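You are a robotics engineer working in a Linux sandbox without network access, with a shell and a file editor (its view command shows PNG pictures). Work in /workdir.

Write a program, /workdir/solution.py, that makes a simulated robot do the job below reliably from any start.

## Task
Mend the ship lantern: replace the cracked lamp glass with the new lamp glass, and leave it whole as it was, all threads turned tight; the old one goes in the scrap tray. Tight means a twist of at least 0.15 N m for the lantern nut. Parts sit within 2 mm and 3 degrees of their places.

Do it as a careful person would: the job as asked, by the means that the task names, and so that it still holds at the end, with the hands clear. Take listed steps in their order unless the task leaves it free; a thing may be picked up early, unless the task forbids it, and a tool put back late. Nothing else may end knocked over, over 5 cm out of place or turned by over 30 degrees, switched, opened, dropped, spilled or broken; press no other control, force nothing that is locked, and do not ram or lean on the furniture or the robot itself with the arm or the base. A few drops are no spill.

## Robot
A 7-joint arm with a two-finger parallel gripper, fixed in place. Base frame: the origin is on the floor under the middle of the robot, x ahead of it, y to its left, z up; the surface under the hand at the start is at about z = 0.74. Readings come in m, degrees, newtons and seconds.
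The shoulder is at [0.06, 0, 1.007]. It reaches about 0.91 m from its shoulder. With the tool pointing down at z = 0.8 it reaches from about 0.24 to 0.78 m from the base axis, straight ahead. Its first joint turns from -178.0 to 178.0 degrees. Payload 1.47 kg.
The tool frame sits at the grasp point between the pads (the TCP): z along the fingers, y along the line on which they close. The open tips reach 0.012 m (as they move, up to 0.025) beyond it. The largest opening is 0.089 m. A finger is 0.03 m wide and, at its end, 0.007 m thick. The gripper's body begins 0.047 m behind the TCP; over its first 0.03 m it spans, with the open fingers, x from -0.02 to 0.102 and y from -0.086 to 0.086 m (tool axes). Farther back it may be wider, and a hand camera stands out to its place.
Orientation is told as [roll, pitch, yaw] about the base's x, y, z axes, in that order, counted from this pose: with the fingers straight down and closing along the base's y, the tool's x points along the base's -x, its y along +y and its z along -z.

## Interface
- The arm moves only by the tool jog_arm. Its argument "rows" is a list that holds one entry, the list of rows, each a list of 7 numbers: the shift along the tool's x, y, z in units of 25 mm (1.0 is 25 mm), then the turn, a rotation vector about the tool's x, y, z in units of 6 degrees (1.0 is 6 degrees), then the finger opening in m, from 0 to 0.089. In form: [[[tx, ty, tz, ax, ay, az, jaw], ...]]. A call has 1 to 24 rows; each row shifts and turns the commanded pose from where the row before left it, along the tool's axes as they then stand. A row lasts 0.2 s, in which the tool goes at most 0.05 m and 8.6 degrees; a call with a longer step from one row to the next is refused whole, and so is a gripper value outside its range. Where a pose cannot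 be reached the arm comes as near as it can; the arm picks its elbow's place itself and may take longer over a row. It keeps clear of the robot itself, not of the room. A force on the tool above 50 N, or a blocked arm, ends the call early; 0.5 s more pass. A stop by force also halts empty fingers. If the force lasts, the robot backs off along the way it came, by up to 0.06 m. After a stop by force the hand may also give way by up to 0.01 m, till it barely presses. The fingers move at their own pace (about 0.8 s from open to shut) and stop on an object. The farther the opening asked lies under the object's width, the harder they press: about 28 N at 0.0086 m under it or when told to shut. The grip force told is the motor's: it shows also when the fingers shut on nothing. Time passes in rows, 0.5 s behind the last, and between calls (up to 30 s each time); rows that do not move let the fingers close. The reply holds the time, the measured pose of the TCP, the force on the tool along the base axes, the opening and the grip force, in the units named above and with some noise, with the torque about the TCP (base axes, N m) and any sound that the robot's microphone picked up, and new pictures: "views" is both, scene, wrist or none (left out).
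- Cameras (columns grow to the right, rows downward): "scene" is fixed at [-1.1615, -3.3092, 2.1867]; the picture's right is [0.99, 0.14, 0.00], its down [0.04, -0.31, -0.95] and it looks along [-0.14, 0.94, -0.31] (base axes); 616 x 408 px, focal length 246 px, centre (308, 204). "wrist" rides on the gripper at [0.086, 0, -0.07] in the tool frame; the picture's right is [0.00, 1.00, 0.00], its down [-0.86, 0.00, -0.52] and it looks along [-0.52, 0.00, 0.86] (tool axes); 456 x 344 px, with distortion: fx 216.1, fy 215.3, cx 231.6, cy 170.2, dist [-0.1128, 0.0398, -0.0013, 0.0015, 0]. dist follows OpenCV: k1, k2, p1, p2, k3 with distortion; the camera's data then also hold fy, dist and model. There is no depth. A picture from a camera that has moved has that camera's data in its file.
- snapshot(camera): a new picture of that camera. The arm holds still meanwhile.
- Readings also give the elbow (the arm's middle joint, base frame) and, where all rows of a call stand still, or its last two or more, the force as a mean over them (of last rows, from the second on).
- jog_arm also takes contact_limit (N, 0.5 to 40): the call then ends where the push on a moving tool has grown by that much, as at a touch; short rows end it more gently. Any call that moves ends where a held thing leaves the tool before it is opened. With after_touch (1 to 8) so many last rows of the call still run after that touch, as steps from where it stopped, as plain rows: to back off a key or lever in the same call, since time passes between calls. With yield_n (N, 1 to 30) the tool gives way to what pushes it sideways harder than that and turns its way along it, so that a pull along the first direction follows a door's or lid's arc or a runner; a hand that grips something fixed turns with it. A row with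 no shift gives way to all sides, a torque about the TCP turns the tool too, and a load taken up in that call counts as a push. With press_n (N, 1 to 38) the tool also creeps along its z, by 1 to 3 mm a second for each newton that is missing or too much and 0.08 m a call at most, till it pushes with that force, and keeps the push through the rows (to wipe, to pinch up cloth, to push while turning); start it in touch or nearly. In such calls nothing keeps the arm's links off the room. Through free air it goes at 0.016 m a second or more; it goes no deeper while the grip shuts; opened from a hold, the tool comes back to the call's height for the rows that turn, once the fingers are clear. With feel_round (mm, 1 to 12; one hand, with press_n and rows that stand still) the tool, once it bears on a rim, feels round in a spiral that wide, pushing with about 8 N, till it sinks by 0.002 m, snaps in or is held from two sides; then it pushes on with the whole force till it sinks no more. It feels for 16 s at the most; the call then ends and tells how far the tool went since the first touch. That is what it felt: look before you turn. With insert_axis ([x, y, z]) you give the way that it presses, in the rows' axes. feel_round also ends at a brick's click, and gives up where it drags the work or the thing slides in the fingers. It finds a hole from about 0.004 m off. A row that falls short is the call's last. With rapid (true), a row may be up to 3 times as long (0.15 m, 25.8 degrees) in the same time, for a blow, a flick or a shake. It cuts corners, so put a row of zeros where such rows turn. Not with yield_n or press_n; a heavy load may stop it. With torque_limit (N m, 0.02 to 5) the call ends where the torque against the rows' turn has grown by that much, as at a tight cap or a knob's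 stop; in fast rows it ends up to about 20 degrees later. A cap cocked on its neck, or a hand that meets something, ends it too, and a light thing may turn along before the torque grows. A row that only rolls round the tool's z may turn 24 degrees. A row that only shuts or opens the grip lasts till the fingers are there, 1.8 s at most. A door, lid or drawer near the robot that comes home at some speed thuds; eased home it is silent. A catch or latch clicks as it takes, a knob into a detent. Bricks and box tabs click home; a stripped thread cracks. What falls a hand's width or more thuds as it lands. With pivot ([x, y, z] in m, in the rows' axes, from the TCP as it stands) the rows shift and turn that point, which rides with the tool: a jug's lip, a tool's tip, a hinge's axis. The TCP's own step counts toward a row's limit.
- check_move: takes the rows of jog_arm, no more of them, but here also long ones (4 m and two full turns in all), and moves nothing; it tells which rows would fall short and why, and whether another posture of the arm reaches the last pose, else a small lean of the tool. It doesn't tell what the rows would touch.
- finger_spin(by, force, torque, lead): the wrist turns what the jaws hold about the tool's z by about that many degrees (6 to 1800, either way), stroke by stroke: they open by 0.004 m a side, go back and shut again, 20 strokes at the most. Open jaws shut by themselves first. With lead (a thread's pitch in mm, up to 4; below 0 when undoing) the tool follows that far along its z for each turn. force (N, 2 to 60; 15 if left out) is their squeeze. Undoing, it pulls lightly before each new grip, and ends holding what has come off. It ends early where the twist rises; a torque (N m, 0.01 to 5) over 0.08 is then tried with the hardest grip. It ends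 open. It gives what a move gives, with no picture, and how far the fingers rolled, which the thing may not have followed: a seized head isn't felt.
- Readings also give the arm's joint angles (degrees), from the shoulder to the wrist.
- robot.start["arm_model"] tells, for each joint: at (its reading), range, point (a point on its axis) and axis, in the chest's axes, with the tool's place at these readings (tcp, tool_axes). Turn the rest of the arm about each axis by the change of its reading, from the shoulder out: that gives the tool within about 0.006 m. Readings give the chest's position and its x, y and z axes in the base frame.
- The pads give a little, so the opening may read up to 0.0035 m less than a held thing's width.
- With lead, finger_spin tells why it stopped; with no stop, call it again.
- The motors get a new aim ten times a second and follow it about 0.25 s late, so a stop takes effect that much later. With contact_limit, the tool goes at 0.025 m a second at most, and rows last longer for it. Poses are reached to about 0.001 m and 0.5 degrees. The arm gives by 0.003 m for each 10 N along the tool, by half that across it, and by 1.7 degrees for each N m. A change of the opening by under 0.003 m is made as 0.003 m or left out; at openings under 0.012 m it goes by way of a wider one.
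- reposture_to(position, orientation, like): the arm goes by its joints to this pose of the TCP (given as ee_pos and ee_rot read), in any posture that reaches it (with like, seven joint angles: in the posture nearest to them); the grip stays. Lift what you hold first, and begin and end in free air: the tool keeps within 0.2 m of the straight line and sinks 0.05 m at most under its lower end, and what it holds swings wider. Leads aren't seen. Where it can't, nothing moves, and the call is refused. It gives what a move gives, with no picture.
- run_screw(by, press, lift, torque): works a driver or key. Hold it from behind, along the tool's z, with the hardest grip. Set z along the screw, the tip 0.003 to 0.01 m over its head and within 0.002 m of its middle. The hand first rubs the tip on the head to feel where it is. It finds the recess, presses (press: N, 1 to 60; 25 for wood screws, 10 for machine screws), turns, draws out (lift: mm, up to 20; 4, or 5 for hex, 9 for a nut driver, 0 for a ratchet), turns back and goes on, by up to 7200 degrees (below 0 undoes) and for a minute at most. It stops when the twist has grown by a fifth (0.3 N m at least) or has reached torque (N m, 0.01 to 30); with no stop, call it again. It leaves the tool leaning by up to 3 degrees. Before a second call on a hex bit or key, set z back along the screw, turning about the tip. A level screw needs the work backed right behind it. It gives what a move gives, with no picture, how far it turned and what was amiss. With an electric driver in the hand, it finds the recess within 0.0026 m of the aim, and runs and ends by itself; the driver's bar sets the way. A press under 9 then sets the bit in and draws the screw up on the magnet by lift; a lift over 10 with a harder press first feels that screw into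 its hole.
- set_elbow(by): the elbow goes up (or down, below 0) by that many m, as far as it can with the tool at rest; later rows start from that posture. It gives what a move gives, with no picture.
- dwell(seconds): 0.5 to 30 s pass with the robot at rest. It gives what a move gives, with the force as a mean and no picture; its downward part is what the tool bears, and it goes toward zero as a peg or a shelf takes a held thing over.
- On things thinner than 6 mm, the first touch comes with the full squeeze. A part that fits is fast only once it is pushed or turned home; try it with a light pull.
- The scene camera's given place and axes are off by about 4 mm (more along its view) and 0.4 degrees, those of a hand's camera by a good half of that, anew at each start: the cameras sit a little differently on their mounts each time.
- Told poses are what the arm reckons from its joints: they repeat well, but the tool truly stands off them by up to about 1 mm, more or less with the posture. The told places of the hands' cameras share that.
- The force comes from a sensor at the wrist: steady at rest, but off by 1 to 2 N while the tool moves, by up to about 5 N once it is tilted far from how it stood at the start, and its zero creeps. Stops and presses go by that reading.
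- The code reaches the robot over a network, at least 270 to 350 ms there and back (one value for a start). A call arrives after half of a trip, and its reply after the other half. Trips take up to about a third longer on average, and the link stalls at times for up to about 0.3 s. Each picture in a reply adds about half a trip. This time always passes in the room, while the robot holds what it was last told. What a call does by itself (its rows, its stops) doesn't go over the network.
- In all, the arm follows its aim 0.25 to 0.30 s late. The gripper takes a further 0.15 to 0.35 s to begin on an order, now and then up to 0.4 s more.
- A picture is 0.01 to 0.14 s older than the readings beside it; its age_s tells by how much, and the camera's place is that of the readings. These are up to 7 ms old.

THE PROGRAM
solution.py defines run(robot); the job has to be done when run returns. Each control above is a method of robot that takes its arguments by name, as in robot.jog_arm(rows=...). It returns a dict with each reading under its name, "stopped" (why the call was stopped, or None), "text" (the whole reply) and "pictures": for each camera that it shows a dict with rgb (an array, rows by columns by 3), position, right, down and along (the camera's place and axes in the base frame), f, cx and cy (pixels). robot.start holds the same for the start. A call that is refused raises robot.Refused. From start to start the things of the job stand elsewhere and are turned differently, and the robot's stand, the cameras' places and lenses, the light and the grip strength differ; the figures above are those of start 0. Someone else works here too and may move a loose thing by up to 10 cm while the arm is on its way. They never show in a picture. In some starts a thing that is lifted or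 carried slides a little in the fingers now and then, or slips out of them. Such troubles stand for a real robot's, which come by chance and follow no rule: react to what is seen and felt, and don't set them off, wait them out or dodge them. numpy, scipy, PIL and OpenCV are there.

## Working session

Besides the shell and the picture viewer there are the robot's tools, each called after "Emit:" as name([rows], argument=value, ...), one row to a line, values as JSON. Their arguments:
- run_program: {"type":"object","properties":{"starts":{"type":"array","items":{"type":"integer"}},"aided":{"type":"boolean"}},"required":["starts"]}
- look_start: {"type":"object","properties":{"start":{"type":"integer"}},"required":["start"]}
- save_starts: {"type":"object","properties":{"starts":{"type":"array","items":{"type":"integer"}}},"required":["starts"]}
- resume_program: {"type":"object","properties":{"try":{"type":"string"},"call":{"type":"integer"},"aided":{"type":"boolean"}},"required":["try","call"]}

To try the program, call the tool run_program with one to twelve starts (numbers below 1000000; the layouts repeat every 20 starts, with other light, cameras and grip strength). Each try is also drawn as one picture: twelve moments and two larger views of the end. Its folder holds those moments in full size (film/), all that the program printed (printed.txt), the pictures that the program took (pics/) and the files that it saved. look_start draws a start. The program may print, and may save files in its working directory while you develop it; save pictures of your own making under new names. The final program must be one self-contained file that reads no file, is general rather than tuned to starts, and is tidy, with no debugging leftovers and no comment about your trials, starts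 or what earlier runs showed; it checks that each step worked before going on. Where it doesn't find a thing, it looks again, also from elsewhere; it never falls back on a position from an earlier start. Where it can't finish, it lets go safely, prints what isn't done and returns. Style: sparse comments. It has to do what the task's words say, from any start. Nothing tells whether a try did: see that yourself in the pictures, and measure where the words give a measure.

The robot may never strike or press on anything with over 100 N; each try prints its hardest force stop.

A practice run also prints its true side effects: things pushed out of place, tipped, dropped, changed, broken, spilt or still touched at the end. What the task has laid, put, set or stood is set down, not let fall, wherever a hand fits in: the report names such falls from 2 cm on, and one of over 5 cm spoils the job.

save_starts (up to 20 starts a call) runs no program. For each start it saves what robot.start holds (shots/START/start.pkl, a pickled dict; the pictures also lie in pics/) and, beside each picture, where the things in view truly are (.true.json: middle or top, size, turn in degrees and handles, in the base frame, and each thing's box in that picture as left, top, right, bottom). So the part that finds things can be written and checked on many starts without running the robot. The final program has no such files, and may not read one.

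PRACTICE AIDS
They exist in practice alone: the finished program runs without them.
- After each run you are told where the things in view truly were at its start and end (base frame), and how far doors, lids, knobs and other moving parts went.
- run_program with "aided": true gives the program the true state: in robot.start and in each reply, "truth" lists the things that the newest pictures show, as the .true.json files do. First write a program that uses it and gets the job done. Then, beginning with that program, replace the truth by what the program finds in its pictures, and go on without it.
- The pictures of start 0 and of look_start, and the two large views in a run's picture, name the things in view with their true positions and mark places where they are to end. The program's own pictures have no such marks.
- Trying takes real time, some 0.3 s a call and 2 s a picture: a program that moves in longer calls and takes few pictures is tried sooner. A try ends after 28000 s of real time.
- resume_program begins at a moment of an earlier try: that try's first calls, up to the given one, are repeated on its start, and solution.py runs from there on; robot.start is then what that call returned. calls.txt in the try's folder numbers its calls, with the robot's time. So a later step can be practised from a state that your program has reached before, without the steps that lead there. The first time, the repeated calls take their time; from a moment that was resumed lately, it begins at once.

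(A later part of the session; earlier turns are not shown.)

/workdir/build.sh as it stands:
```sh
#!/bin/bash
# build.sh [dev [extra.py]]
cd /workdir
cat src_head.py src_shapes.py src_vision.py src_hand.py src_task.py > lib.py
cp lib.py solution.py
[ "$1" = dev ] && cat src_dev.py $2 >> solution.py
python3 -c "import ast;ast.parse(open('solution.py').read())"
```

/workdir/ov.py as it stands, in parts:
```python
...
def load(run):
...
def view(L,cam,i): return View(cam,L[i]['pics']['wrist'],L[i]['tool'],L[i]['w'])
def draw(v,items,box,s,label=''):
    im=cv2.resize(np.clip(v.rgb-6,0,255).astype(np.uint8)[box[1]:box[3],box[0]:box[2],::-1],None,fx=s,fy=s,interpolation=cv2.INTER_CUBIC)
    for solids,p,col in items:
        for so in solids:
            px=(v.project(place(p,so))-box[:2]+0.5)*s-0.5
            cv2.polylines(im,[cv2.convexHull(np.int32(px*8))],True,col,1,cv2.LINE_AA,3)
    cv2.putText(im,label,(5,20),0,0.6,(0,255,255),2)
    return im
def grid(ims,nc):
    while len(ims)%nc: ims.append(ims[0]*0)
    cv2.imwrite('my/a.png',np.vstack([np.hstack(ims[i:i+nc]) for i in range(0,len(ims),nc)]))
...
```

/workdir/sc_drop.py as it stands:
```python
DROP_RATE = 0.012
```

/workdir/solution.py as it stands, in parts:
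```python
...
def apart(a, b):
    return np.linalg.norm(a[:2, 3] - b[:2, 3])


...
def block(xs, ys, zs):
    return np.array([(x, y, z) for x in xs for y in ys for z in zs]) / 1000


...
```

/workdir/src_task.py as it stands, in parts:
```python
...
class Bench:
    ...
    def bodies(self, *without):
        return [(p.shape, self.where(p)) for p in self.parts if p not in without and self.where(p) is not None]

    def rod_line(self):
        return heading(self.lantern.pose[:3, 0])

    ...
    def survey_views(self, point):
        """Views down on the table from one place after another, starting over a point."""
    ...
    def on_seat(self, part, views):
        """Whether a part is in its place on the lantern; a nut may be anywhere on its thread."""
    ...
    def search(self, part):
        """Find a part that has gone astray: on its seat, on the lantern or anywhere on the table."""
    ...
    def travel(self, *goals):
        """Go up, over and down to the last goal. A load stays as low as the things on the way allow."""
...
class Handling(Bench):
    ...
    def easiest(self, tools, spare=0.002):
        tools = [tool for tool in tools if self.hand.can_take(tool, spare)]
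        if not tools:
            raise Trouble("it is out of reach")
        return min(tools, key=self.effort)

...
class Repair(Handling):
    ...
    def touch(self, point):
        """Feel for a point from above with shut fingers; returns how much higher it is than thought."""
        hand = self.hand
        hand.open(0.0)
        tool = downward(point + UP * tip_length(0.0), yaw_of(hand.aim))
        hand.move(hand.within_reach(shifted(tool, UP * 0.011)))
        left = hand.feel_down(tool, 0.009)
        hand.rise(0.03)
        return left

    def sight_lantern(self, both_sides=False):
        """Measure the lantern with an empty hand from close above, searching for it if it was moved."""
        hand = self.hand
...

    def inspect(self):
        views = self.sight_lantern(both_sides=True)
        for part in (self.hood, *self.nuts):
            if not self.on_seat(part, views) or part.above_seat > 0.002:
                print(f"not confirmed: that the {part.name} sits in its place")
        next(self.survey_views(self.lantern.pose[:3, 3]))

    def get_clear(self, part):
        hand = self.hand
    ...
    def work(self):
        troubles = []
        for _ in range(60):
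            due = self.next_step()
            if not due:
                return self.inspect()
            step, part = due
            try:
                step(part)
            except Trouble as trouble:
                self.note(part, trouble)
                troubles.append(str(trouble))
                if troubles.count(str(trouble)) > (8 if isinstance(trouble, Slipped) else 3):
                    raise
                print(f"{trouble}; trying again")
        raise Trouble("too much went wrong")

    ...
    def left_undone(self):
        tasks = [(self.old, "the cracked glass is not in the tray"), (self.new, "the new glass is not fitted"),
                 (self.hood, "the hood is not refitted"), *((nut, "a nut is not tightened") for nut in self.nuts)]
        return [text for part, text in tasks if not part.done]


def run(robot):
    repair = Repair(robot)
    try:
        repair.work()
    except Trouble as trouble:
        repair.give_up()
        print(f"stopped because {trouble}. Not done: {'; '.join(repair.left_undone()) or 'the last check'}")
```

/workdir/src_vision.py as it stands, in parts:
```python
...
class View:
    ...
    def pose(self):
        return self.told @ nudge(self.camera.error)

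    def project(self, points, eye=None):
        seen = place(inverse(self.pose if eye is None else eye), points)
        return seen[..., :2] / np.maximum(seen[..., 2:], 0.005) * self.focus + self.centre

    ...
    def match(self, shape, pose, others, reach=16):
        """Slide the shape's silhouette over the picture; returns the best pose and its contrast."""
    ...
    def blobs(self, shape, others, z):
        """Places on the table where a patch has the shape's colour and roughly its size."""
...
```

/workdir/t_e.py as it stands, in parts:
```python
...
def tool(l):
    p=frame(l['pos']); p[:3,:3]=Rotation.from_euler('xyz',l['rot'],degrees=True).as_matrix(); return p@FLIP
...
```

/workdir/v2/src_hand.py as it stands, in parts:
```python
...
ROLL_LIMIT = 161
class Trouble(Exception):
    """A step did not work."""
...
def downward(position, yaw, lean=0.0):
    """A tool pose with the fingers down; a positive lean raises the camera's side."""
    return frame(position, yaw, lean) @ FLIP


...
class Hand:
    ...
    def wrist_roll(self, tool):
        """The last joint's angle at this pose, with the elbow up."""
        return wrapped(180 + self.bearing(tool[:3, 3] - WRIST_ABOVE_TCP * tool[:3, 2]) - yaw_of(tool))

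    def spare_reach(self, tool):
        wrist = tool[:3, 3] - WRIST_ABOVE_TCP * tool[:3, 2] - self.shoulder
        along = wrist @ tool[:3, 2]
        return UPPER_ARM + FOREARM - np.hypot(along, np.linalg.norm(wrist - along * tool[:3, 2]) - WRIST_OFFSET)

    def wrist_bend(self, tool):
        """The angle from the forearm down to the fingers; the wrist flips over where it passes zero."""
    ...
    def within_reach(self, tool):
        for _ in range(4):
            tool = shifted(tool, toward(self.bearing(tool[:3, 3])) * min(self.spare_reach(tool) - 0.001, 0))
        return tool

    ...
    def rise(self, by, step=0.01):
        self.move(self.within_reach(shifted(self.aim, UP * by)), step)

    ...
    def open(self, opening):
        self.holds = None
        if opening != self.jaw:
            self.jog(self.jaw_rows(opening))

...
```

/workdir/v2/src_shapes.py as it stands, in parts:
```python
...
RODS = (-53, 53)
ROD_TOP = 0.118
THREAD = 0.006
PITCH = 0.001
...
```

```bash
cd /workdir && cat > t_z.py <<'EOF'
from ov import *
ims=[]
for run,i in (('017_start0',9),('017_start0',10),('017_start1',9),('017_start1',10),('017_start0',11),('017_start0',27)):
    L,cam=load(run); v=view(L,cam,i); t=[t for t in L[i]['truth'] if 'new' in t['name']][0]
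    c=v.project(np.array(t['centre'])).astype(int); box=np.array([c[0]-80,c[1]-80,c[0]+80,c[1]+80])
    ims.append(draw(v,[],box,3,'%s %d tilt %s'%(run,i,t['tilt'])))
grid(ims,3)
EOF
python3 t_z.py
```

```text
(no output)
```

View /workdir/my/a.png

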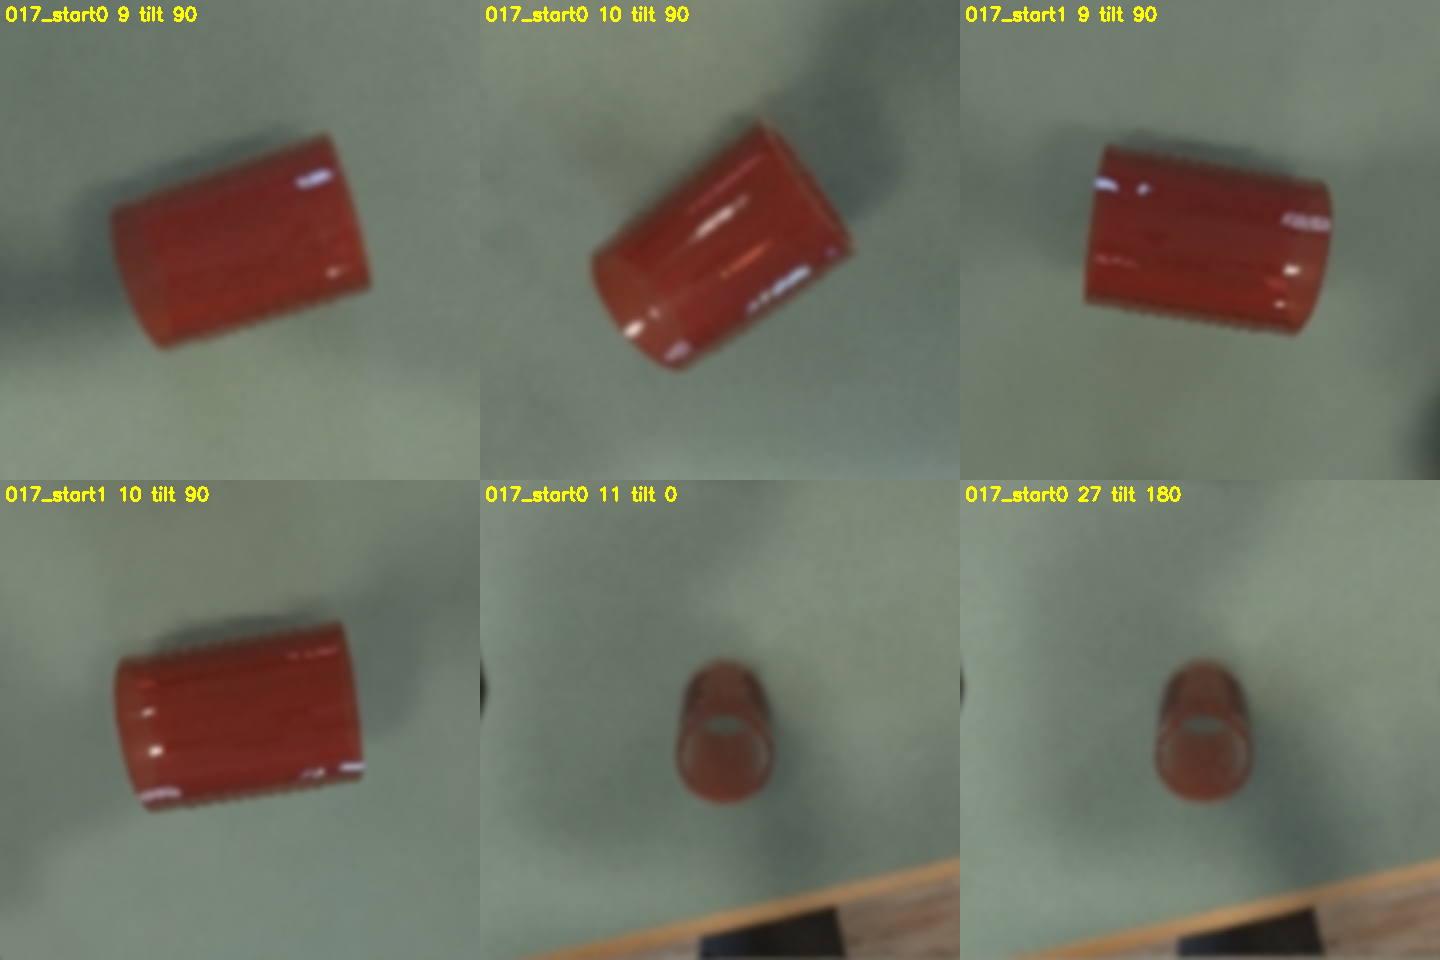

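```bash
cd /workdir && ./build.sh && awk 'length>120{print FILENAME": "FNR": "length": "$0}' src_head.py src_shapes.py src_vision.py src_hand.py src_task.py; python3 - <<'EOF'
import ast,re,collections
s=open('solution.py').read(); t=ast.parse(s)
names=[n.name for n in ast.walk(t) if isinstance(n,(ast.FunctionDef,ast.ClassDef))]+[x.id for n in t.body if isinstance(n,ast.Assign) for x in ast.walk(n.targets[0]) if isinstance(x,ast.Name)]
print('unused',[n for n in names if len(re.findall(r'\b%s\b'%n,s))<2])
for f in ast.walk(t):
    if isinstance(f,ast.FunctionDef):
        st={n.id for n in ast.walk(f) if isinstance(n,ast.Name) and isinstance(n.ctx,ast.Store)}|{a.arg for a in f.args.args}
        ld={n.id for n in ast.walk(f) if isinstance(n,ast.Name) and isinstance(n.ctx,ast.Load)}
        u=st-ld-{'_','self'}
        if u: print(f.name,u)
at=collections.Counter(n.attr for n in ast.walk(t) if isinstance(n,ast.Attribute) and isinstance(n.ctx,ast.Load))
print('attr never read',{n.attr for n in ast.walk(t) if isinstance(n,ast.Attribute) and isinstance(n.ctx,ast.Store)}-set(at))
L=s.split('\n')
for i,l in enumerate(L):
    if re.match('def |class ',l) and not (L[i-1]=='' and L[i-2]=='' and L[i-3]!=''): print('blank lines',i+1,l)
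    if l!=l.rstrip(): print('trail',i+1)
EOF
python3 -m pyflakes solution.py 2>&1 | head
```

```text
src_shapes.py: 5: 122:     return np.concatenate([corner + middle for middle in block((radius - x, x - radius), (radius - y, y - radius), (0,))])
src_vision.py: 136: 121:         _, _, stats, centres = cv2.connectedComponentsWithStats(cv2.morphologyEx(mask, cv2.MORPH_CLOSE, np.ones((5, 5))))
src_hand.py: 72: 121:         return self.spare_reach(tool) >= spare and abs(self.wrist_roll(tool)) <= ROLL_LIMIT and self.wrist_bend(tool) > 5
src_task.py: 182: 126:             for spot in sorted(view.blobs(part.shape, self.bodies(part), self.table), key=lambda s: np.linalg.norm(s - last)):
src_task.py: 248: 121:         return any(apart(tool, other) < 0.02 and np.trace(tool[:3, :3].T @ other[:3, :3]) > 2.8 for other in self.missed)
src_task.py: 520: 124:             self.travel(self.easiest([hand.within_reach(downward(above, self.rod_line() + turn)) for turn in (90, -90)], 0))
unused ['ROD_TOP']
attr never read set()
blank lines 411 def crossing(views, points):
python3.13: No module named pyflakes
```

```bash
cd /workdir && python3 - <<'EOF'
import glob,re,numpy as np
out=[]
for f in sorted(glob.glob('runs/018*/log.txt')+glob.glob('runs/021*/log.txt')):
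    ls=[l for l in open(f) if 'on_seat<inspect' in l]
    n=[l for l in ls if ' r12 ' in l]
    row=[]
    for k in range(0,len(n),3):
        c=[(float(l.split('share ')[1].split()[0]),-j,*map(float,re.search(r'd\(([^)]*)\)',l).group(1).split())) for j,l in enumerate(n[k:k+3])]
        s,j,x,y,z=max(c); row.append('nut z%.1f xy%.1f s%.2f'%(z-3*j,np.hypot(x,y),s))
    h=[re.search(r't(\S+)\) d.*',l).group(0) for l in ls if ' r62 ' in l]
    if row: print(f.split('/')[1],row,h, [l for l in open(f) if 'not confirmed' in l])
EOF
```

```text
018_start11 ['nut z0.3 xy0.1 s0.96', 'nut z0.0 xy0.1 s0.94'] ['t0.3) d(-0.3 -0.4 0.1) share 0.97 '] []
018_start12 ['nut z-0.1 xy0.1 s0.95', 'nut z-0.0 xy0.2 s0.94'] ['t0.1) d(0.5 0.1 0.1) share 1.00 '] []
018_start13 ['nut z-0.1 xy0.3 s0.96', 'nut z-0.4 xy0.1 s0.96'] ['t0.2) d(0.4 -0.7 -0.1) share 0.97 '] []
018_start14 ['nut z-0.2 xy0.2 s0.93', 'nut z-0.0 xy0.1 s0.93'] ['t0.1) d(-0.6 0.4 0.1) share 1.00 '] []
018_start18 ['nut z0.2 xy0.2 s0.97', 'nut z0.1 xy0.0 s0.96'] ['t0.1) d(0.4 0.4 0.2) share 0.95 '] []
018_start3 ['nut z0.1 xy0.2 s0.95', 'nut z0.2 xy0.2 s0.94'] ['t0.1) d(-0.3 -0.7 0.3) share 1.00 '] []
018_start6 ['nut z-0.4 xy0.1 s0.95', 'nut z-0.3 xy0.1 s0.95'] ['t0.2) d(0.2 0.7 -0.2) share 0.95 '] []
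018_start7 ['nut z0.2 xy0.1 s0.98', 'nut z0.3 xy0.3 s0.96'] ['t0.1) d(-0.1 -0.2 0.2) share 0.98 '] []
018_start9 ['nut z0.6 xy0.4 s0.95', 'nut z0.2 xy0.1 s0.94'] ['t0.1) d(0.8 0.1 0.2) share 0.93 '] []
021_start0 ['nut z-0.2 xy0.2 s0.95', 'nut z0.0 xy0.2 s0.96'] ['t0.2) d(0.2 0.3 0.2) share 0.96 '] []
021_start1 ['nut z-0.5 xy0.3 s0.98', 'nut z-0.5 xy0.1 s0.94'] ['t0.2) d(-0.1 -0.3 -0.4) share 0.97 '] []
021_start10 ['nut z0.1 xy0.1 s0.93', 'nut z-0.1 xy0.1 s0.93'] ['t0.3) d(0.6 0.0 0.0) share 1.00 '] []
021_start15 ['nut z-0.0 xy0.2 s0.97', 'nut z-0.1 xy0.1 s0.93'] ['t0.1) d(0.8 0.3 0.1) share 0.96 '] []
021_start16 ['nut z0.2 xy0.3 s0.97', 'nut z0.0 xy0.1 s0.93'] ['t0.4) d(0.6 -0.2 0.1) share 0.97 '] []
021_start17 ['nut z-0.6 xy0.3 s0.93', 'nut z-0.1 xy0.1 s0.94'] ['t0.2) d(0.1 -0.9 -0.1) share 0.97 '] []
021_start19 ['nut z-0.4 xy0.1 s0.96', 'nut z-0.6 xy0.1 s0.95'] ['t0.1) d(0.5 -0.7 -0.4) share 0.97 '] []
021_start24 ['nut z-0.0 xy0.0 s0.97', 'nut z0.0 xy0.1 s0.94'] ['t0.2) d(0.4 -0.4 0.2) share 0.99 '] []
021_start5 ['nut z0.4 xy0.1 s0.96', 'nut z0.1 xy0.1 s0.93'] ['t0.3) d(0.7 -0.3 0.3) share 0.97 '] []
021_start8 ['nut z0.3 xy0.3 s0.95', 'nut z0.2 xy0.2 s0.95'] ['t0.2) d(0.6 -0.3 0.4) share 1.00 '] []
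```

```bash
cd /workdir && python3 - <<'EOF'
def sub(f,*pairs):
    s=open(f).read()
    for a,b in pairs:
        assert s.count(a)==1,(f,a,s.count(a)); s=s.replace(a,b)
    open(f,'w').write(s)
sub('src_shapes.py',
 ('''    return np.concatenate([corner + middle for middle in block((radius - x, x - radius), (radius - y, y - radius), (0,))])
''','''    middles = block((radius - x, x - radius), (radius - y, y - radius), (0,))
    return np.concatenate([corner + middle for middle in middles])
'''),('ROD_TOP = 0.118\n',''))
sub('src_vision.py',
 ('''        _, _, stats, centres = cv2.connectedComponentsWithStats(cv2.morphologyEx(mask, cv2.MORPH_CLOSE, np.ones((5, 5))))
''','''        mask = cv2.morphologyEx(mask, cv2.MORPH_CLOSE, np.ones((5, 5)))
        _, _, stats, centres = cv2.connectedComponentsWithStats(mask)
'''),('\n\n\n\ndef crossing','\n\n\ndef crossing'))
sub('src_hand.py',
 ('''        return self.spare_reach(tool) >= spare and abs(self.wrist_roll(tool)) <= ROLL_LIMIT and self.wrist_bend(tool) > 5
''','''        return (self.spare_reach(tool) >= spare and abs(self.wrist_roll(tool)) <= ROLL_LIMIT
                and self.wrist_bend(tool) > 5)
'''))
sub('src_task.py',
 ('''            for spot in sorted(view.blobs(part.shape, self.bodies(part), self.table), key=lambda s: np.linalg.norm(s - last)):
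''','''            spots = view.blobs(part.shape, self.bodies(part), self.table)
            for spot in sorted(spots, key=lambda point: np.linalg.norm(point - last)):
'''),
 ('''        return any(apart(tool, other) < 0.02 and np.trace(tool[:3, :3].T @ other[:3, :3]) > 2.8 for other in self.missed)
''','''        return any(apart(tool, other) < 0.02 and np.sum(tool[:3, :3] * other[:3, :3]) > 2.8 for other in self.missed)
'''),
 ('''            self.travel(self.easiest([hand.within_reach(downward(above, self.rod_line() + turn)) for turn in (90, -90)], 0))
''','''            tools = [hand.within_reach(downward(above, self.rod_line() + turn)) for turn in (90, -90)]
            self.travel(self.easiest(tools, 0))
'''),
 ('''        hand.rise(0.03)
        nut.done = True
''','''        hand.rise(0.03)
        if not self.on_seat(nut, self.sight_lantern(both_sides=True)) or nut.above_seat > 0.002:
            raise Trouble("the nut is not down on the hood")
        nut.done = True
'''),
 ('''    def inspect(self):
        views = self.sight_lantern(both_sides=True)
        for part in (self.hood, *self.nuts):
            if not self.on_seat(part, views) or part.above_seat > 0.002:
                print(f"not confirmed: that the {part.name} sits in its place")
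        next(self.survey_views(self.lantern.pose[:3, 3]))

''',''),
 ('''                return self.inspect()
''','''                return self.hand.rise(0.08, 0.02)
'''),
 ('''        print(f"stopped because {trouble}. Not done: {'; '.join(repair.left_undone()) or 'the last check'}")''',
  '''        print(f"stopped because {trouble}", *repair.left_undone(), sep="; ")'''))
EOF
./build.sh; sed -n '/def work/,$p' solution.py
```

```text
    def work(self):
        troubles = []
        for _ in range(60):
            due = self.next_step()
            if not due:
                return self.hand.rise(0.08, 0.02)
            step, part = due
            try:
                step(part)
            except Trouble as trouble:
                self.note(part, trouble)
                troubles.append(str(trouble))
                if troubles.count(str(trouble)) > (8 if isinstance(trouble, Slipped) else 3):
                    raise
                print(f"{trouble}; trying again")
        raise Trouble("too much went wrong")

    def give_up(self):
        """Put down what is held and take the hand away."""
        hand = self.hand
        with suppress(Trouble):
            if self.held:
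                self.park(self.held)
        with suppress(Trouble):
            if self.held and hand.holds:
                hand.feel_down(shifted(hand.aim, UP * (self.table - hand.aim[2, 3])), 0)
        with suppress(Trouble):
            hand.open(min(hand.opening + 0.014, 0.089))
            hand.rise(0.06)

    def left_undone(self):
        tasks = [(self.old, "the cracked glass is not in the tray"), (self.new, "the new glass is not fitted"),
                 (self.hood, "the hood is not refitted"), *((nut, "a nut is not tightened") for nut in self.nuts)]
        return [text for part, text in tasks if not part.done]


def run(robot):
    repair = Repair(robot)
    try:
        repair.work()
    except Trouble as trouble:
        repair.give_up()
        print(f"stopped because {trouble}", *repair.left_undone(), sep="; ")
```

```bash
cd /workdir && ./build.sh dev sc_drop.py
```

```text
(no output)
```

Emit:
run_program(starts=[102,109,105,119,103,104,106,107,111,112,113,114], aided=true)

```text
start 102: the program ran to its end; ended at 714 s after 288 calls; force stops 0; side effects: none; picture: runs/022_start102/film.png
truly, at the start (base frame, m): ship lantern middle [0.411, -0.546, 0.799], turned -130.0 degrees; new lamp glass middle [0.557, -0.338, 0.777], turned 64.0 degrees; lantern hood middle [0.411, -0.546, 0.86], turned -130.0 degrees; cracked lamp glass middle [0.411, -0.546, 0.801], turned -130.0 degrees; scrap tray top [0.314, -0.705, 0.744], turned -151.0 degrees
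truly, at the end (base frame, m): ship lantern middle [0.412, -0.546, 0.799], turned -131.0 degrees; new lamp glass middle [0.413, -0.546, 0.801], turned -37.0 degrees; lantern hood middle [0.413, -0.546, 0.86], turned 49.0 degrees; lantern nut middle [0.447, -0.506, 0.851], turned 69.0 degrees; lantern nut middle [0.377, -0.586, 0.851], turned 149.0 degrees; cracked lamp glass middle [0.336, -0.695, 0.781], turned -65.0 degrees; scrap tray top [0.314, -0.705, 0.744], turned -151.0 degrees; scrap tray middle [0.314, -0.705, 0.754], turned -151.0 degrees
DROP cracked glass call 114
it slipped out of the fingers; trying again
EXAM pic 25 cracked glass (array([ 0.335, -0.696,  0.782]), 0) true ([0.336, -0.695, 0.781], 0)
DROP hood call 157
it slipped out of the fingers; trying again
EXAM pic 36 hood no true ([0.304, -0.537, 0.767], 0)
EXAM pic 39 hood (array([ 0.303, -0.537,  0.767]), 0) true ([0.304, -0.537, 0.767], 0)
SLID hood call 178 [0.  0.1 0.4] 3.0
JOB DONE at 714.0

start 109: the program ran to its end; ended at 717 s after 288 calls; force stops 0; side effects: none; picture: runs/022_start109/film.png
truly, at the start (base frame, m): ship lantern middle [0.423, -0.567, 0.799], turned -167.0 degrees; new lamp glass middle [0.606, -0.371, 0.777], turned 50.0 degrees; lantern hood middle [0.423, -0.567, 0.86], turned -167.0 degrees; lantern nut middle [0.475, -0.555, 0.851], turned -167.0 degrees; cracked lamp glass middle [0.423, -0.567, 0.801], turned -167.0 degrees; scrap tray top [0.293, -0.761, 0.744], turned -122.0 degrees
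truly, at the end (base frame, m): ship lantern middle [0.423, -0.567, 0.799], turned -166.0 degrees; new lamp glass middle [0.423, -0.568, 0.801], turned 94.0 degrees; lantern hood middle [0.422, -0.567, 0.86], turned -165.0 degrees; lantern nut middle [0.474, -0.554, 0.851], turned 9.0 degrees; lantern nut middle [0.371, -0.58, 0.851], turned 95.0 degrees; cracked lamp glass middle [0.289, -0.749, 0.781], turned 107.0 degrees; scrap tray top [0.293, -0.761, 0.744], turned -122.0 degrees; scrap tray middle [0.293, -0.761, 0.754], turned -122.0 degrees
REAL SLIP nut call 176
it slipped out of the fingers; trying again
EXAM pic 41 nut (array([ 0.248, -0.569,  0.747]), 2) true ([0.247, -0.568, 0.747], 0)
JOB DONE at 716.8

start 105: the program ran to its end; ended at 802 s after 327 calls; force stops 0; side effects: none; picture: runs/022_start105/film.png
truly, at the start (base frame, m): ship lantern middle [0.43, -0.568, 0.799], turned -159.0 degrees; new lamp glass middle [0.602, -0.319, 0.777], turned 55.0 degrees; lantern hood middle [0.43, -0.568, 0.86], turned -159.0 degrees; lantern nut middle [0.479, -0.549, 0.851], turned -159.0 degrees; lantern nut middle [0.38, -0.587, 0.851], turned -159.0 degrees; cracked lamp glass middle [0.43, -0.568, 0.801], turned -159.0 degrees; scrap tray top [0.238, -0.717, 0.744], turned -115.0 degrees
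truly, at the end (base frame, m): ship lantern middle [0.43, -0.568, 0.799], turned -156.0 degrees; new lamp glass middle [0.43, -0.568, 0.801], turned 106.0 degrees; lantern hood middle [0.431, -0.568, 0.86], turned -156.0 degrees; lantern nut middle [0.479, -0.546, 0.851], turned 50.0 degrees; lantern nut middle [0.382, -0.589, 0.851], turned -20.0 degrees; cracked lamp glass middle [0.235, -0.705, 0.781], turned 104.0 degrees; scrap tray top [0.238, -0.717, 0.744], turned -115.0 degrees; scrap tray middle [0.238, -0.717, 0.754], turned -115.0 degrees
DROP nut call 41
it slipped out of the fingers; trying again
DROP nut call 62
it slipped out of the fingers; trying again
EXAM pic 15 nut (array([ 0.333, -0.591,  0.746]), 2) true ([0.332, -0.592, 0.747], 0)
EXAM pic 18 nut (array([ 0.248, -0.488,  0.747]), 2) true ([0.248, -0.488, 0.747], 0)
DROP nut call 112
it slipped out of the fingers; trying again
DROP hood call 151
it slipped out of the fingers; trying again
EXAM pic 33 hood (array([ 0.451, -0.396,  0.766]), 1) true ([0.451, -0.396, 0.767], 0)
JOB DONE at 801.7

start 119: the program ran to its end; ended at 896 s after 355 calls; force stops 0; side effects: none; picture: runs/022_start119/film.png
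truly, at the start (base frame, m): ship lantern middle [0.428, -0.52, 0.799], turned -149.0 degrees; new lamp glass middle [0.596, -0.292, 0.777], turned 30.0 degrees; lantern hood middle [0.428, -0.52, 0.86], turned -149.0 degrees; lantern nut middle [0.473, -0.492, 0.851], turned -149.0 degrees; lantern nut middle [0.383, -0.547, 0.851], turned -149.0 degrees; cracked lamp glass middle [0.428, -0.52, 0.801], turned -149.0 degrees; scrap tray top [0.248, -0.66, 0.744], turned -118.0 degrees
truly, at the end (base frame, m): ship lantern middle [0.428, -0.52, 0.799], turned -148.0 degrees; new lamp glass middle [0.428, -0.52, 0.801], turned 107.0 degrees; lantern hood middle [0.428, -0.519, 0.86], turned -148.0 degrees; lantern nut middle [0.473, -0.492, 0.851], turned 55.0 degrees; lantern nut middle [0.383, -0.548, 0.851], turned -75.0 degrees; cracked lamp glass middle [0.246, -0.649, 0.781], turned 106.0 degrees; scrap tray top [0.248, -0.66, 0.744], turned -118.0 degrees; scrap tray middle [0.248, -0.66, 0.754], turned -118.0 degrees
DROP new glass call 130
it slipped out of the fingers; trying again
EXAM pic 30 new glass no true ([0.358, -0.374, 0.768], 90)
EXAM pic 33 new glass (array([ 0.358, -0.375,  0.767]), 90) true ([0.358, -0.374, 0.768], 90)
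EXAM pic 37 new glass (array([ 0.53 , -0.34 ,  0.778]), 0) true ([0.53, -0.339, 0.777], 0)
DROP nut call 221
it slipped out of the fingers; trying again
EXAM pic 54 nut (array([ 0.315, -0.489,  0.747]), 1) true ([0.315, -0.489, 0.747], 0)
the nut is not where it was; trying again
EXAM pic 60 nut (array([ 0.37 , -0.436,  0.746]), 1) true ([0.37, -0.436, 0.747], 0)
JOB DONE at 896.2

start 103: the program ran to its end; ended at 885 s after 356 calls; force stops 0; side effects: none; picture: runs/022_start103/film.png
truly, at the start (base frame, m): ship lantern middle [0.436, -0.564, 0.799], turned -113.0 degrees; new lamp glass middle [0.603, -0.371, 0.777], turned 43.0 degrees; lantern hood middle [0.436, -0.564, 0.86], turned -113.0 degrees; lantern nut middle [0.457, -0.515, 0.851], turned -113.0 degrees; lantern nut middle [0.416, -0.613, 0.851], turned -113.0 degrees; cracked lamp glass middle [0.436, -0.564, 0.801], turned -113.0 degrees; scrap tray top [0.271, -0.756, 0.744], turned -127.0 degrees
truly, at the end (base frame, m): ship lantern middle [0.437, -0.563, 0.799], turned -114.0 degrees; new lamp glass middle [0.438, -0.563, 0.801], turned -39.0 degrees; lantern hood middle [0.437, -0.563, 0.86], turned -114.0 degrees; lantern nut middle [0.459, -0.514, 0.851], turned 136.0 degrees; lantern nut middle [0.415, -0.611, 0.851], turned -100.0 degrees; cracked lamp glass middle [0.267, -0.744, 0.781], turned -74.0 degrees; scrap tray top [0.271, -0.756, 0.744], turned -127.0 degrees; scrap tray middle [0.271, -0.756, 0.754], turned -127.0 degrees
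DROP new glass call 133
it slipped out of the fingers; trying again
DROP nut call 232
it slipped out of the fingers; trying again
EXAM pic 49 nut (array([ 0.321, -0.492,  0.747]), 2) true ([0.321, -0.492, 0.747], 0)
DROP nut call 254
it slipped out of the fingers; trying again
EXAM pic 55 nut no true ([0.459, -0.514, 0.851], 0)
EXAM pic 58 nut (array([ 0.341, -0.529,  0.746]), 3) true ([0.34, -0.529, 0.747], 0)
DROP nut call 280
it slipped out of the fingers; trying again
EXAM pic 64 nut no true ([0.459, -0.514, 0.851], 0)
EXAM pic 67 nut (array([ 0.345, -0.537,  0.746]), 3) true ([0.345, -0.537, 0.747], 0)
JOB DONE at 885.3

start 104: the program ran to its end; ended at 332 s after 122 calls; force stops 0; side effects: none; picture: runs/022_start104/film.png
truly, at the start (base frame, m): ship lantern middle [0.475, -0.515, 0.799], turned -109.0 degrees; new lamp glass middle [0.657, -0.368, 0.777], turned 59.0 degrees; lantern hood middle [0.475, -0.515, 0.86], turned -109.0 degrees; lantern nut middle [0.493, -0.465, 0.851], turned -109.0 degrees; cracked lamp glass middle [0.475, -0.515, 0.801], turned -109.0 degrees; scrap tray top [0.237, -0.67, 0.744], turned -156.0 degrees
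truly, at the end (base frame, m): ship lantern middle [0.475, -0.515, 0.799], turned -109.0 degrees; new lamp glass middle [0.657, -0.368, 0.777], turned 59.0 degrees; lantern hood middle [0.475, -0.515, 0.86], turned -109.0 degrees; lantern nut middle [0.475, -0.335, 0.747], turned 147.0 degrees; lantern nut middle [0.416, -0.47, 0.752], turned -129.0 degrees; cracked lamp glass middle [0.475, -0.515, 0.801], turned -109.0 degrees; scrap tray top [0.237, -0.67, 0.744], turned -156.0 degrees; scrap tray middle [0.237, -0.67, 0.754], turned -156.0 degrees
DROP nut call 75
it slipped out of the fingers; trying again
EXAM pic 15 nut (array([ 0.415, -0.47 ,  0.75 ]), 97) true ([0.416, -0.47, 0.752], 90)
the fingers cannot get at the nut; trying again
EXAM pic 17 nut no true ([0.416, -0.47, 0.752], 90)
EXAM pic 20 nut (array([ 0.418, -0.471,  0.752]), 84) true ([0.416, -0.47, 0.752], 90)
the fingers cannot get at the nut; trying again
EXAM pic 22 nut no true ([0.416, -0.47, 0.752], 90)
EXAM pic 25 nut (array([ 0.415, -0.47 ,  0.748]), 92) true ([0.416, -0.47, 0.752], 90)
the fingers cannot get at the nut; trying again
EXAM pic 27 nut no true ([0.416, -0.47, 0.752], 90)
EXAM pic 30 nut (array([ 0.417, -0.47 ,  0.752]), 83) true ([0.416, -0.47, 0.752], 90)
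stopped because the fingers cannot get at the nut; the cracked glass is not in the tray; the new glass is not fitted; the hood is not refitted; a nut

start 106: the program ran to its end; ended at 910 s after 372 calls; force stops 0; side effects: none; picture: runs/022_start106/film.png
truly, at the start (base frame, m): ship lantern middle [0.469, -0.531, 0.799], turned -161.0 degrees; new lamp glass middle [0.655, -0.332, 0.777], turned 36.0 degrees; lantern hood middle [0.469, -0.531, 0.86], turned -161.0 degrees; lantern nut middle [0.519, -0.514, 0.851], turned -161.0 degrees; lantern nut middle [0.418, -0.548, 0.851], turned -161.0 degrees; cracked lamp glass middle [0.469, -0.531, 0.801], turned -161.0 degrees; scrap tray top [0.26, -0.625, 0.744], turned -117.0 degrees; scrap tray middle [0.26, -0.625, 0.754], turned -117.0 degrees
truly, at the end (base frame, m): ship lantern middle [0.469, -0.531, 0.799], turned -161.0 degrees; new lamp glass middle [0.469, -0.531, 0.801], turned 94.0 degrees; lantern hood middle [0.469, -0.531, 0.86], turned -161.0 degrees; lantern nut middle [0.519, -0.513, 0.851], turned 11.0 degrees; lantern nut middle [0.419, -0.548, 0.851], turned 101.0 degrees; cracked lamp glass middle [0.256, -0.613, 0.781], turned 108.0 degrees; scrap tray top [0.26, -0.625, 0.744], turned -117.0 degrees; scrap tray middle [0.26, -0.625, 0.754], turned -117.0 degrees
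DROP new glass call 129
emulated drop; trying again
REAL SLIP new glass call 131
it slipped out of the fingers; trying again
EXAM pic 31 new glass (array([ 0.589, -0.338,  0.779]), 0) true ([0.589, -0.338, 0.777], 0)
DROP hood call 176
emulated drop; trying again
REAL SLIP hood call 178
it slipped out of the fingers; trying again
EXAM pic 43 hood (array([ 0.333, -0.441,  0.77 ]), 9) true ([0.333, -0.44, 0.77], 9)
EXAM pic 46 hood (array([ 0.609, -0.336,  0.767]), 0) true ([0.609, -0.336, 0.767], 0)
DROP hood call 214
it slipped out of the fingers; trying again
EXAM pic 50 hood no true ([0.5, -0.377, 0.764], 118)
EXAM pic 53 hood (array([ 0.5  , -0.377,  0.764]), 121) true ([0.5, -0.377, 0.764], 118)
EXAM pic 56 hood (array([ 0.558, -0.36 ,  0.768]), 1) true ([0.558, -0.36, 0.767], 0)
JOB DONE at 909.5

start 107: the program ran to its end; ended at 715 s after 292 calls; force stops 0; side effects: none; picture: runs/022_start107/film.png
truly, at the start (base frame, m): ship lantern middle [0.473, -0.519, 0.799], turned -159.0 degrees; new lamp glass middle [0.657, -0.325, 0.777], turned 55.0 degrees; lantern hood middle [0.473, -0.519, 0.86], turned -159.0 degrees; lantern nut middle [0.522, -0.499, 0.851], turned -159.0 degrees; lantern nut middle [0.424, -0.538, 0.851], turned -159.0 degrees; cracked lamp glass middle [0.473, -0.519, 0.801], turned -159.0 degrees; scrap tray top [0.309, -0.734, 0.744], turned -154.0 degrees
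truly, at the end (base frame, m): ship lantern middle [0.473, -0.519, 0.799], turned -159.0 degrees; new lamp glass middle [0.473, -0.518, 0.801], turned 100.0 degrees; lantern hood middle [0.474, -0.518, 0.86], turned 21.0 degrees; lantern nut middle [0.421, -0.357, 0.747], turned 129.0 degrees; lantern nut middle [0.396, -0.57, 0.747], turned -148.0 degrees; cracked lamp glass middle [0.303, -0.723, 0.781], turned 109.0 degrees; scrap tray top [0.309, -0.734, 0.744], turned -154.0 degrees; scrap tray middle [0.309, -0.734, 0.754], turned -154.0 degrees
DROP nut call 75
it slipped out of the fingers; trying again
EXAM pic 15 nut (array([ 0.42 , -0.357,  0.745]), 1) true ([0.421, -0.357, 0.747], 0)
DROP hood call 97
it slipped out of the fingers; trying again
EXAM pic 22 hood (array([ 0.387, -0.447,  0.766]), 8) true ([0.386, -0.445, 0.767], 0)
EXAM pic 25 hood (array([ 0.28 , -0.378,  0.766]), 0) true ([0.281, -0.378, 0.767], 0)
REAL SLIP hood call 177
it slipped out of the fingers; trying again
EXAM pic 42 hood (array([ 0.28 , -0.376,  0.766]), 0) true ([0.28, -0.376, 0.767], 0)
DROP hood call 195
it slipped out of the fingers; trying again
EXAM pic 47 hood (array([ 0.324, -0.406,  0.766]), 10) true ([0.322, -0.404, 0.767], 0)
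EXAM pic 50 hood (array([ 0.591, -0.309,  0.766]), 1) true ([0.591, -0.309, 0.767], 0)
DROP nut call 256
it slipped out of the fingers; trying again
EXAM pic 59 nut no true ([0.396, -0.57, 0.747], 180)
EXAM pic 62 nut (array([ 0.395, -0.568,  0.744]), 16) true ([0.396, -0.57, 0.747], 180)
the fingers cannot get at the nut; trying again
EXAM pic 65 nut (array([ 0.395, -0.568,  0.744]), 13) true ([0.396, -0.57, 0.747], 180)
the fingers cannot get at the nut; trying again
EXAM pic 68 nut (array([ 0.395, -0.568,  0.744]), 17) true ([0.396, -0.57, 0.747], 180)
the fingers cannot get at the nut; trying again
EXAM pic 71 nut (array([ 0.395, -0.568,  0.744]), 15) true ([0.396, -0.57, 0.747], 180)
stopped because the fingers cannot get at the nut; a nut is not tightened; a nut is not tightened

start 111: the program ran to its end; ended at 938 s after 380 calls; force stops 0; side effects: none; picture: runs/022_start111/film.png
truly, at the start (base frame, m): ship lantern middle [0.467, -0.536, 0.799], turned -147.0 degrees; new lamp glass middle [0.628, -0.291, 0.777], turned 33.0 degrees; lantern hood middle [0.467, -0.536, 0.86], turned -147.0 degrees; lantern nut middle [0.511, -0.507, 0.851], turned -147.0 degrees; lantern nut middle [0.422, -0.565, 0.851], turned -147.0 degrees; cracked lamp glass middle [0.467, -0.536, 0.801], turned -147.0 degrees; scrap tray top [0.289, -0.717, 0.744], turned -142.0 degrees; scrap tray middle [0.289, -0.717, 0.754], turned -142.0 degrees
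truly, at the end (base frame, m): ship lantern middle [0.467, -0.536, 0.799], turned -147.0 degrees; new lamp glass middle [0.467, -0.536, 0.801], turned 96.0 degrees; lantern hood middle [0.468, -0.536, 0.86], turned -147.0 degrees; lantern nut middle [0.512, -0.507, 0.851], turned 55.0 degrees; lantern nut middle [0.423, -0.565, 0.851], turned 20.0 degrees; cracked lamp glass middle [0.285, -0.705, 0.781], turned 114.0 degrees; scrap tray top [0.289, -0.717, 0.744], turned -142.0 degrees; scrap tray middle [0.289, -0.717, 0.754], turned -142.0 degrees
DROP nut call 42
it slipped out of the fingers; trying again
EXAM pic 11 nut (array([ 0.386, -0.583,  0.747]), 4) true ([0.386, -0.583, 0.747], 0)
EXAM pic 14 nut (array([ 0.277, -0.475,  0.746]), 2) true ([0.277, -0.476, 0.747], 0)
the nut does not come off; trying again
SLID cracked glass call 185 [ 0.7  0.1 -2.7] 0.0
REAL SLIP hood call 230
it slipped out of the fingers; trying again
EXAM pic 46 hood (array([ 0.286, -0.353,  0.766]), 0) true ([0.286, -0.353, 0.767], 0)
REAL SLIP nut call 270
it slipped out of the fingers; trying again
EXAM pic 55 nut (array([ 0.276, -0.472,  0.747]), 1) true ([0.276, -0.472, 0.747], 0)
JOB DONE at 937.5

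start 112: the program ran to its end; ended at 940 s after 397 calls; force stops 0; side effects: none; picture: runs/022_start112/film.png
truly, at the start (base frame, m): ship lantern middle [0.447, -0.551, 0.799], turned -127.0 degrees; new lamp glass middle [0.587, -0.349, 0.777], turned 77.0 degrees; lantern hood middle [0.447, -0.551, 0.86], turned -127.0 degrees; lantern nut middle [0.478, -0.508, 0.851], turned -127.0 degrees; cracked lamp glass middle [0.447, -0.551, 0.801], turned -127.0 degrees; scrap tray top [0.269, -0.628, 0.744], turned -108.0 degrees
truly, at the end (base frame, m): ship lantern middle [0.446, -0.552, 0.799], turned -128.0 degrees; new lamp glass middle [0.446, -0.553, 0.801], turned -22.0 degrees; lantern hood middle [0.446, -0.553, 0.86], turned -128.0 degrees; lantern nut middle [0.479, -0.511, 0.851], turned 74.0 degrees; lantern nut middle [0.413, -0.594, 0.851], turned -136.0 degrees; cracked lamp glass middle [0.264, -0.616, 0.781], turned -72.0 degrees; scrap tray top [0.269, -0.628, 0.744], turned -108.0 degrees; scrap tray middle [0.269, -0.628, 0.754], turned -108.0 degrees
DROP hood call 90
it slipped out of the fingers; trying again
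DROP cracked glass call 128
it slipped out of the fingers; trying again
DROP nut call 215
it slipped out of the fingers; trying again
DROP nut call 269
it slipped out of the fingers; trying again
EXAM pic 62 nut no true ([0.48, -0.509, 0.851], 0)
EXAM pic 65 nut (array([ 0.359, -0.445,  0.749]), 2) true ([0.358, -0.444, 0.747], 0)
EXAM pic 68 nut (array([ 0.375, -0.386,  0.748]), 3) true ([0.373, -0.385, 0.747], 0)
the arm does not reach down there; trying again
EXAM pic 76 nut (array([ 0.374, -0.387,  0.746]), 2) true ([0.374, -0.387, 0.747], 0)
JOB DONE at 939.5

start 113: the program ran to its end; ended at 963 s after 390 calls; force stops 0; side effects: none; picture: runs/022_start113/film.png
truly, at the start (base frame, m): ship lantern middle [0.419, -0.533, 0.799], turned -147.0 degrees; new lamp glass middle [0.639, -0.32, 0.777], turned 24.0 degrees; lantern hood middle [0.419, -0.533, 0.86], turned -147.0 degrees; lantern nut middle [0.463, -0.504, 0.851], turned -147.0 degrees; lantern nut middle [0.375, -0.562, 0.851], turned -147.0 degrees; cracked lamp glass middle [0.419, -0.533, 0.801], turned -147.0 degrees; scrap tray top [0.315, -0.727, 0.744], turned -135.0 degrees
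truly, at the end (base frame, m): ship lantern middle [0.419, -0.533, 0.799], turned -146.0 degrees; new lamp glass middle [0.419, -0.533, 0.801], turned -98.0 degrees; lantern hood middle [0.419, -0.533, 0.86], turned -146.0 degrees; lantern nut middle [0.463, -0.503, 0.851], turned 59.0 degrees; lantern nut middle [0.375, -0.562, 0.851], turned 114.0 degrees; cracked lamp glass middle [0.312, -0.717, 0.781], turned -38.0 degrees; scrap tray top [0.315, -0.727, 0.744], turned -135.0 degrees; scrap tray middle [0.315, -0.727, 0.754], turned -135.0 degrees
DROP cracked glass call 111
it slipped out of the fingers; trying again
EXAM pic 25 cracked glass (array([ 0.305, -0.408,  0.766]), 90) true ([0.305, -0.408, 0.768], 90)
EXAM pic 28 cracked glass (array([ 0.288, -0.335,  0.778]), 1) true ([0.288, -0.335, 0.777], 0)
DROP cracked glass call 150
it slipped out of the fingers; trying again
EXAM pic 36 cracked glass (array([ 0.33 , -0.462,  0.778]), 1) true ([0.33, -0.462, 0.777], 0)
DROP new glass call 192
it slipped out of the fingers; trying again
EXAM pic 49 new glass (array([ 0.592, -0.333,  0.778]), 0) true ([0.592, -0.333, 0.777], 0)
DROP new glass call 216
it slipped out of the fingers; trying again
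EXAM pic 56 new glass (array([ 0.507, -0.336,  0.767]), 90) true ([0.507, -0.336, 0.768], 90)
EXAM pic 59 new glass (array([ 0.277, -0.34 ,  0.776]), 0) true None
JOB DONE at 963.1

start 114: the program ran to its end; ended at 886 s after 369 calls; force stops 0; side effects: none; picture: runs/022_start114/film.png
truly, at the start (base frame, m): ship lantern middle [0.431, -0.525, 0.799], turned -138.0 degrees; new lamp glass middle [0.608, -0.365, 0.777], turned 18.0 degrees; lantern hood middle [0.431, -0.525, 0.86], turned -138.0 degrees; lantern nut middle [0.47, -0.49, 0.851], turned -138.0 degrees; lantern nut middle [0.392, -0.561, 0.851], turned -138.0 degrees; cracked lamp glass middle [0.431, -0.525, 0.801], turned -138.0 degrees; scrap tray top [0.25, -0.675, 0.744], turned -159.0 degrees
truly, at the end (base frame, m): ship lantern middle [0.432, -0.526, 0.799], turned -138.0 degrees; new lamp glass middle [0.432, -0.526, 0.801], turned 139.0 degrees; lantern hood middle [0.432, -0.526, 0.86], turned -138.0 degrees; lantern nut middle [0.471, -0.49, 0.851], turned 67.0 degrees; lantern nut middle [0.393, -0.561, 0.851], turned 128.0 degrees; cracked lamp glass middle [0.246, -0.669, 0.781], turned -75.0 degrees; scrap tray top [0.25, -0.675, 0.744], turned -159.0 degrees; scrap tray middle [0.25, -0.675, 0.754], turned -159.0 degrees
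DROP cracked glass call 112
it slipped out of the fingers; trying again
EXAM pic 26 cracked glass (array([ 0.247, -0.669,  0.783]), 1) true ([0.246, -0.669, 0.781], 0)
SLID new glass call 137 [  1.7   0.3 -13.5] 0.0
DROP new glass call 138
it slipped out of the fingers; trying again
EXAM pic 33 new glass (array([ 0.525, -0.388,  0.767]), 89) true ([0.525, -0.388, 0.768], 90)
EXAM pic 37 new glass (array([ 0.563, -0.377,  0.777]), 0) true ([0.562, -0.378, 0.777], 180)
DROP new glass call 180
emulated drop; trying again
EXAM pic 45 new glass (array([ 0.566, -0.375,  0.777]), 0) true ([0.565, -0.376, 0.777], 180)
DROP new glass call 206
emulated drop; trying again
EXAM pic 52 new glass (array([ 0.564, -0.374,  0.777]), 0) true None
SLID hood call 256 [ 1.5  0.1 -1. ] 2.1
JOB DONE at 885.8
```

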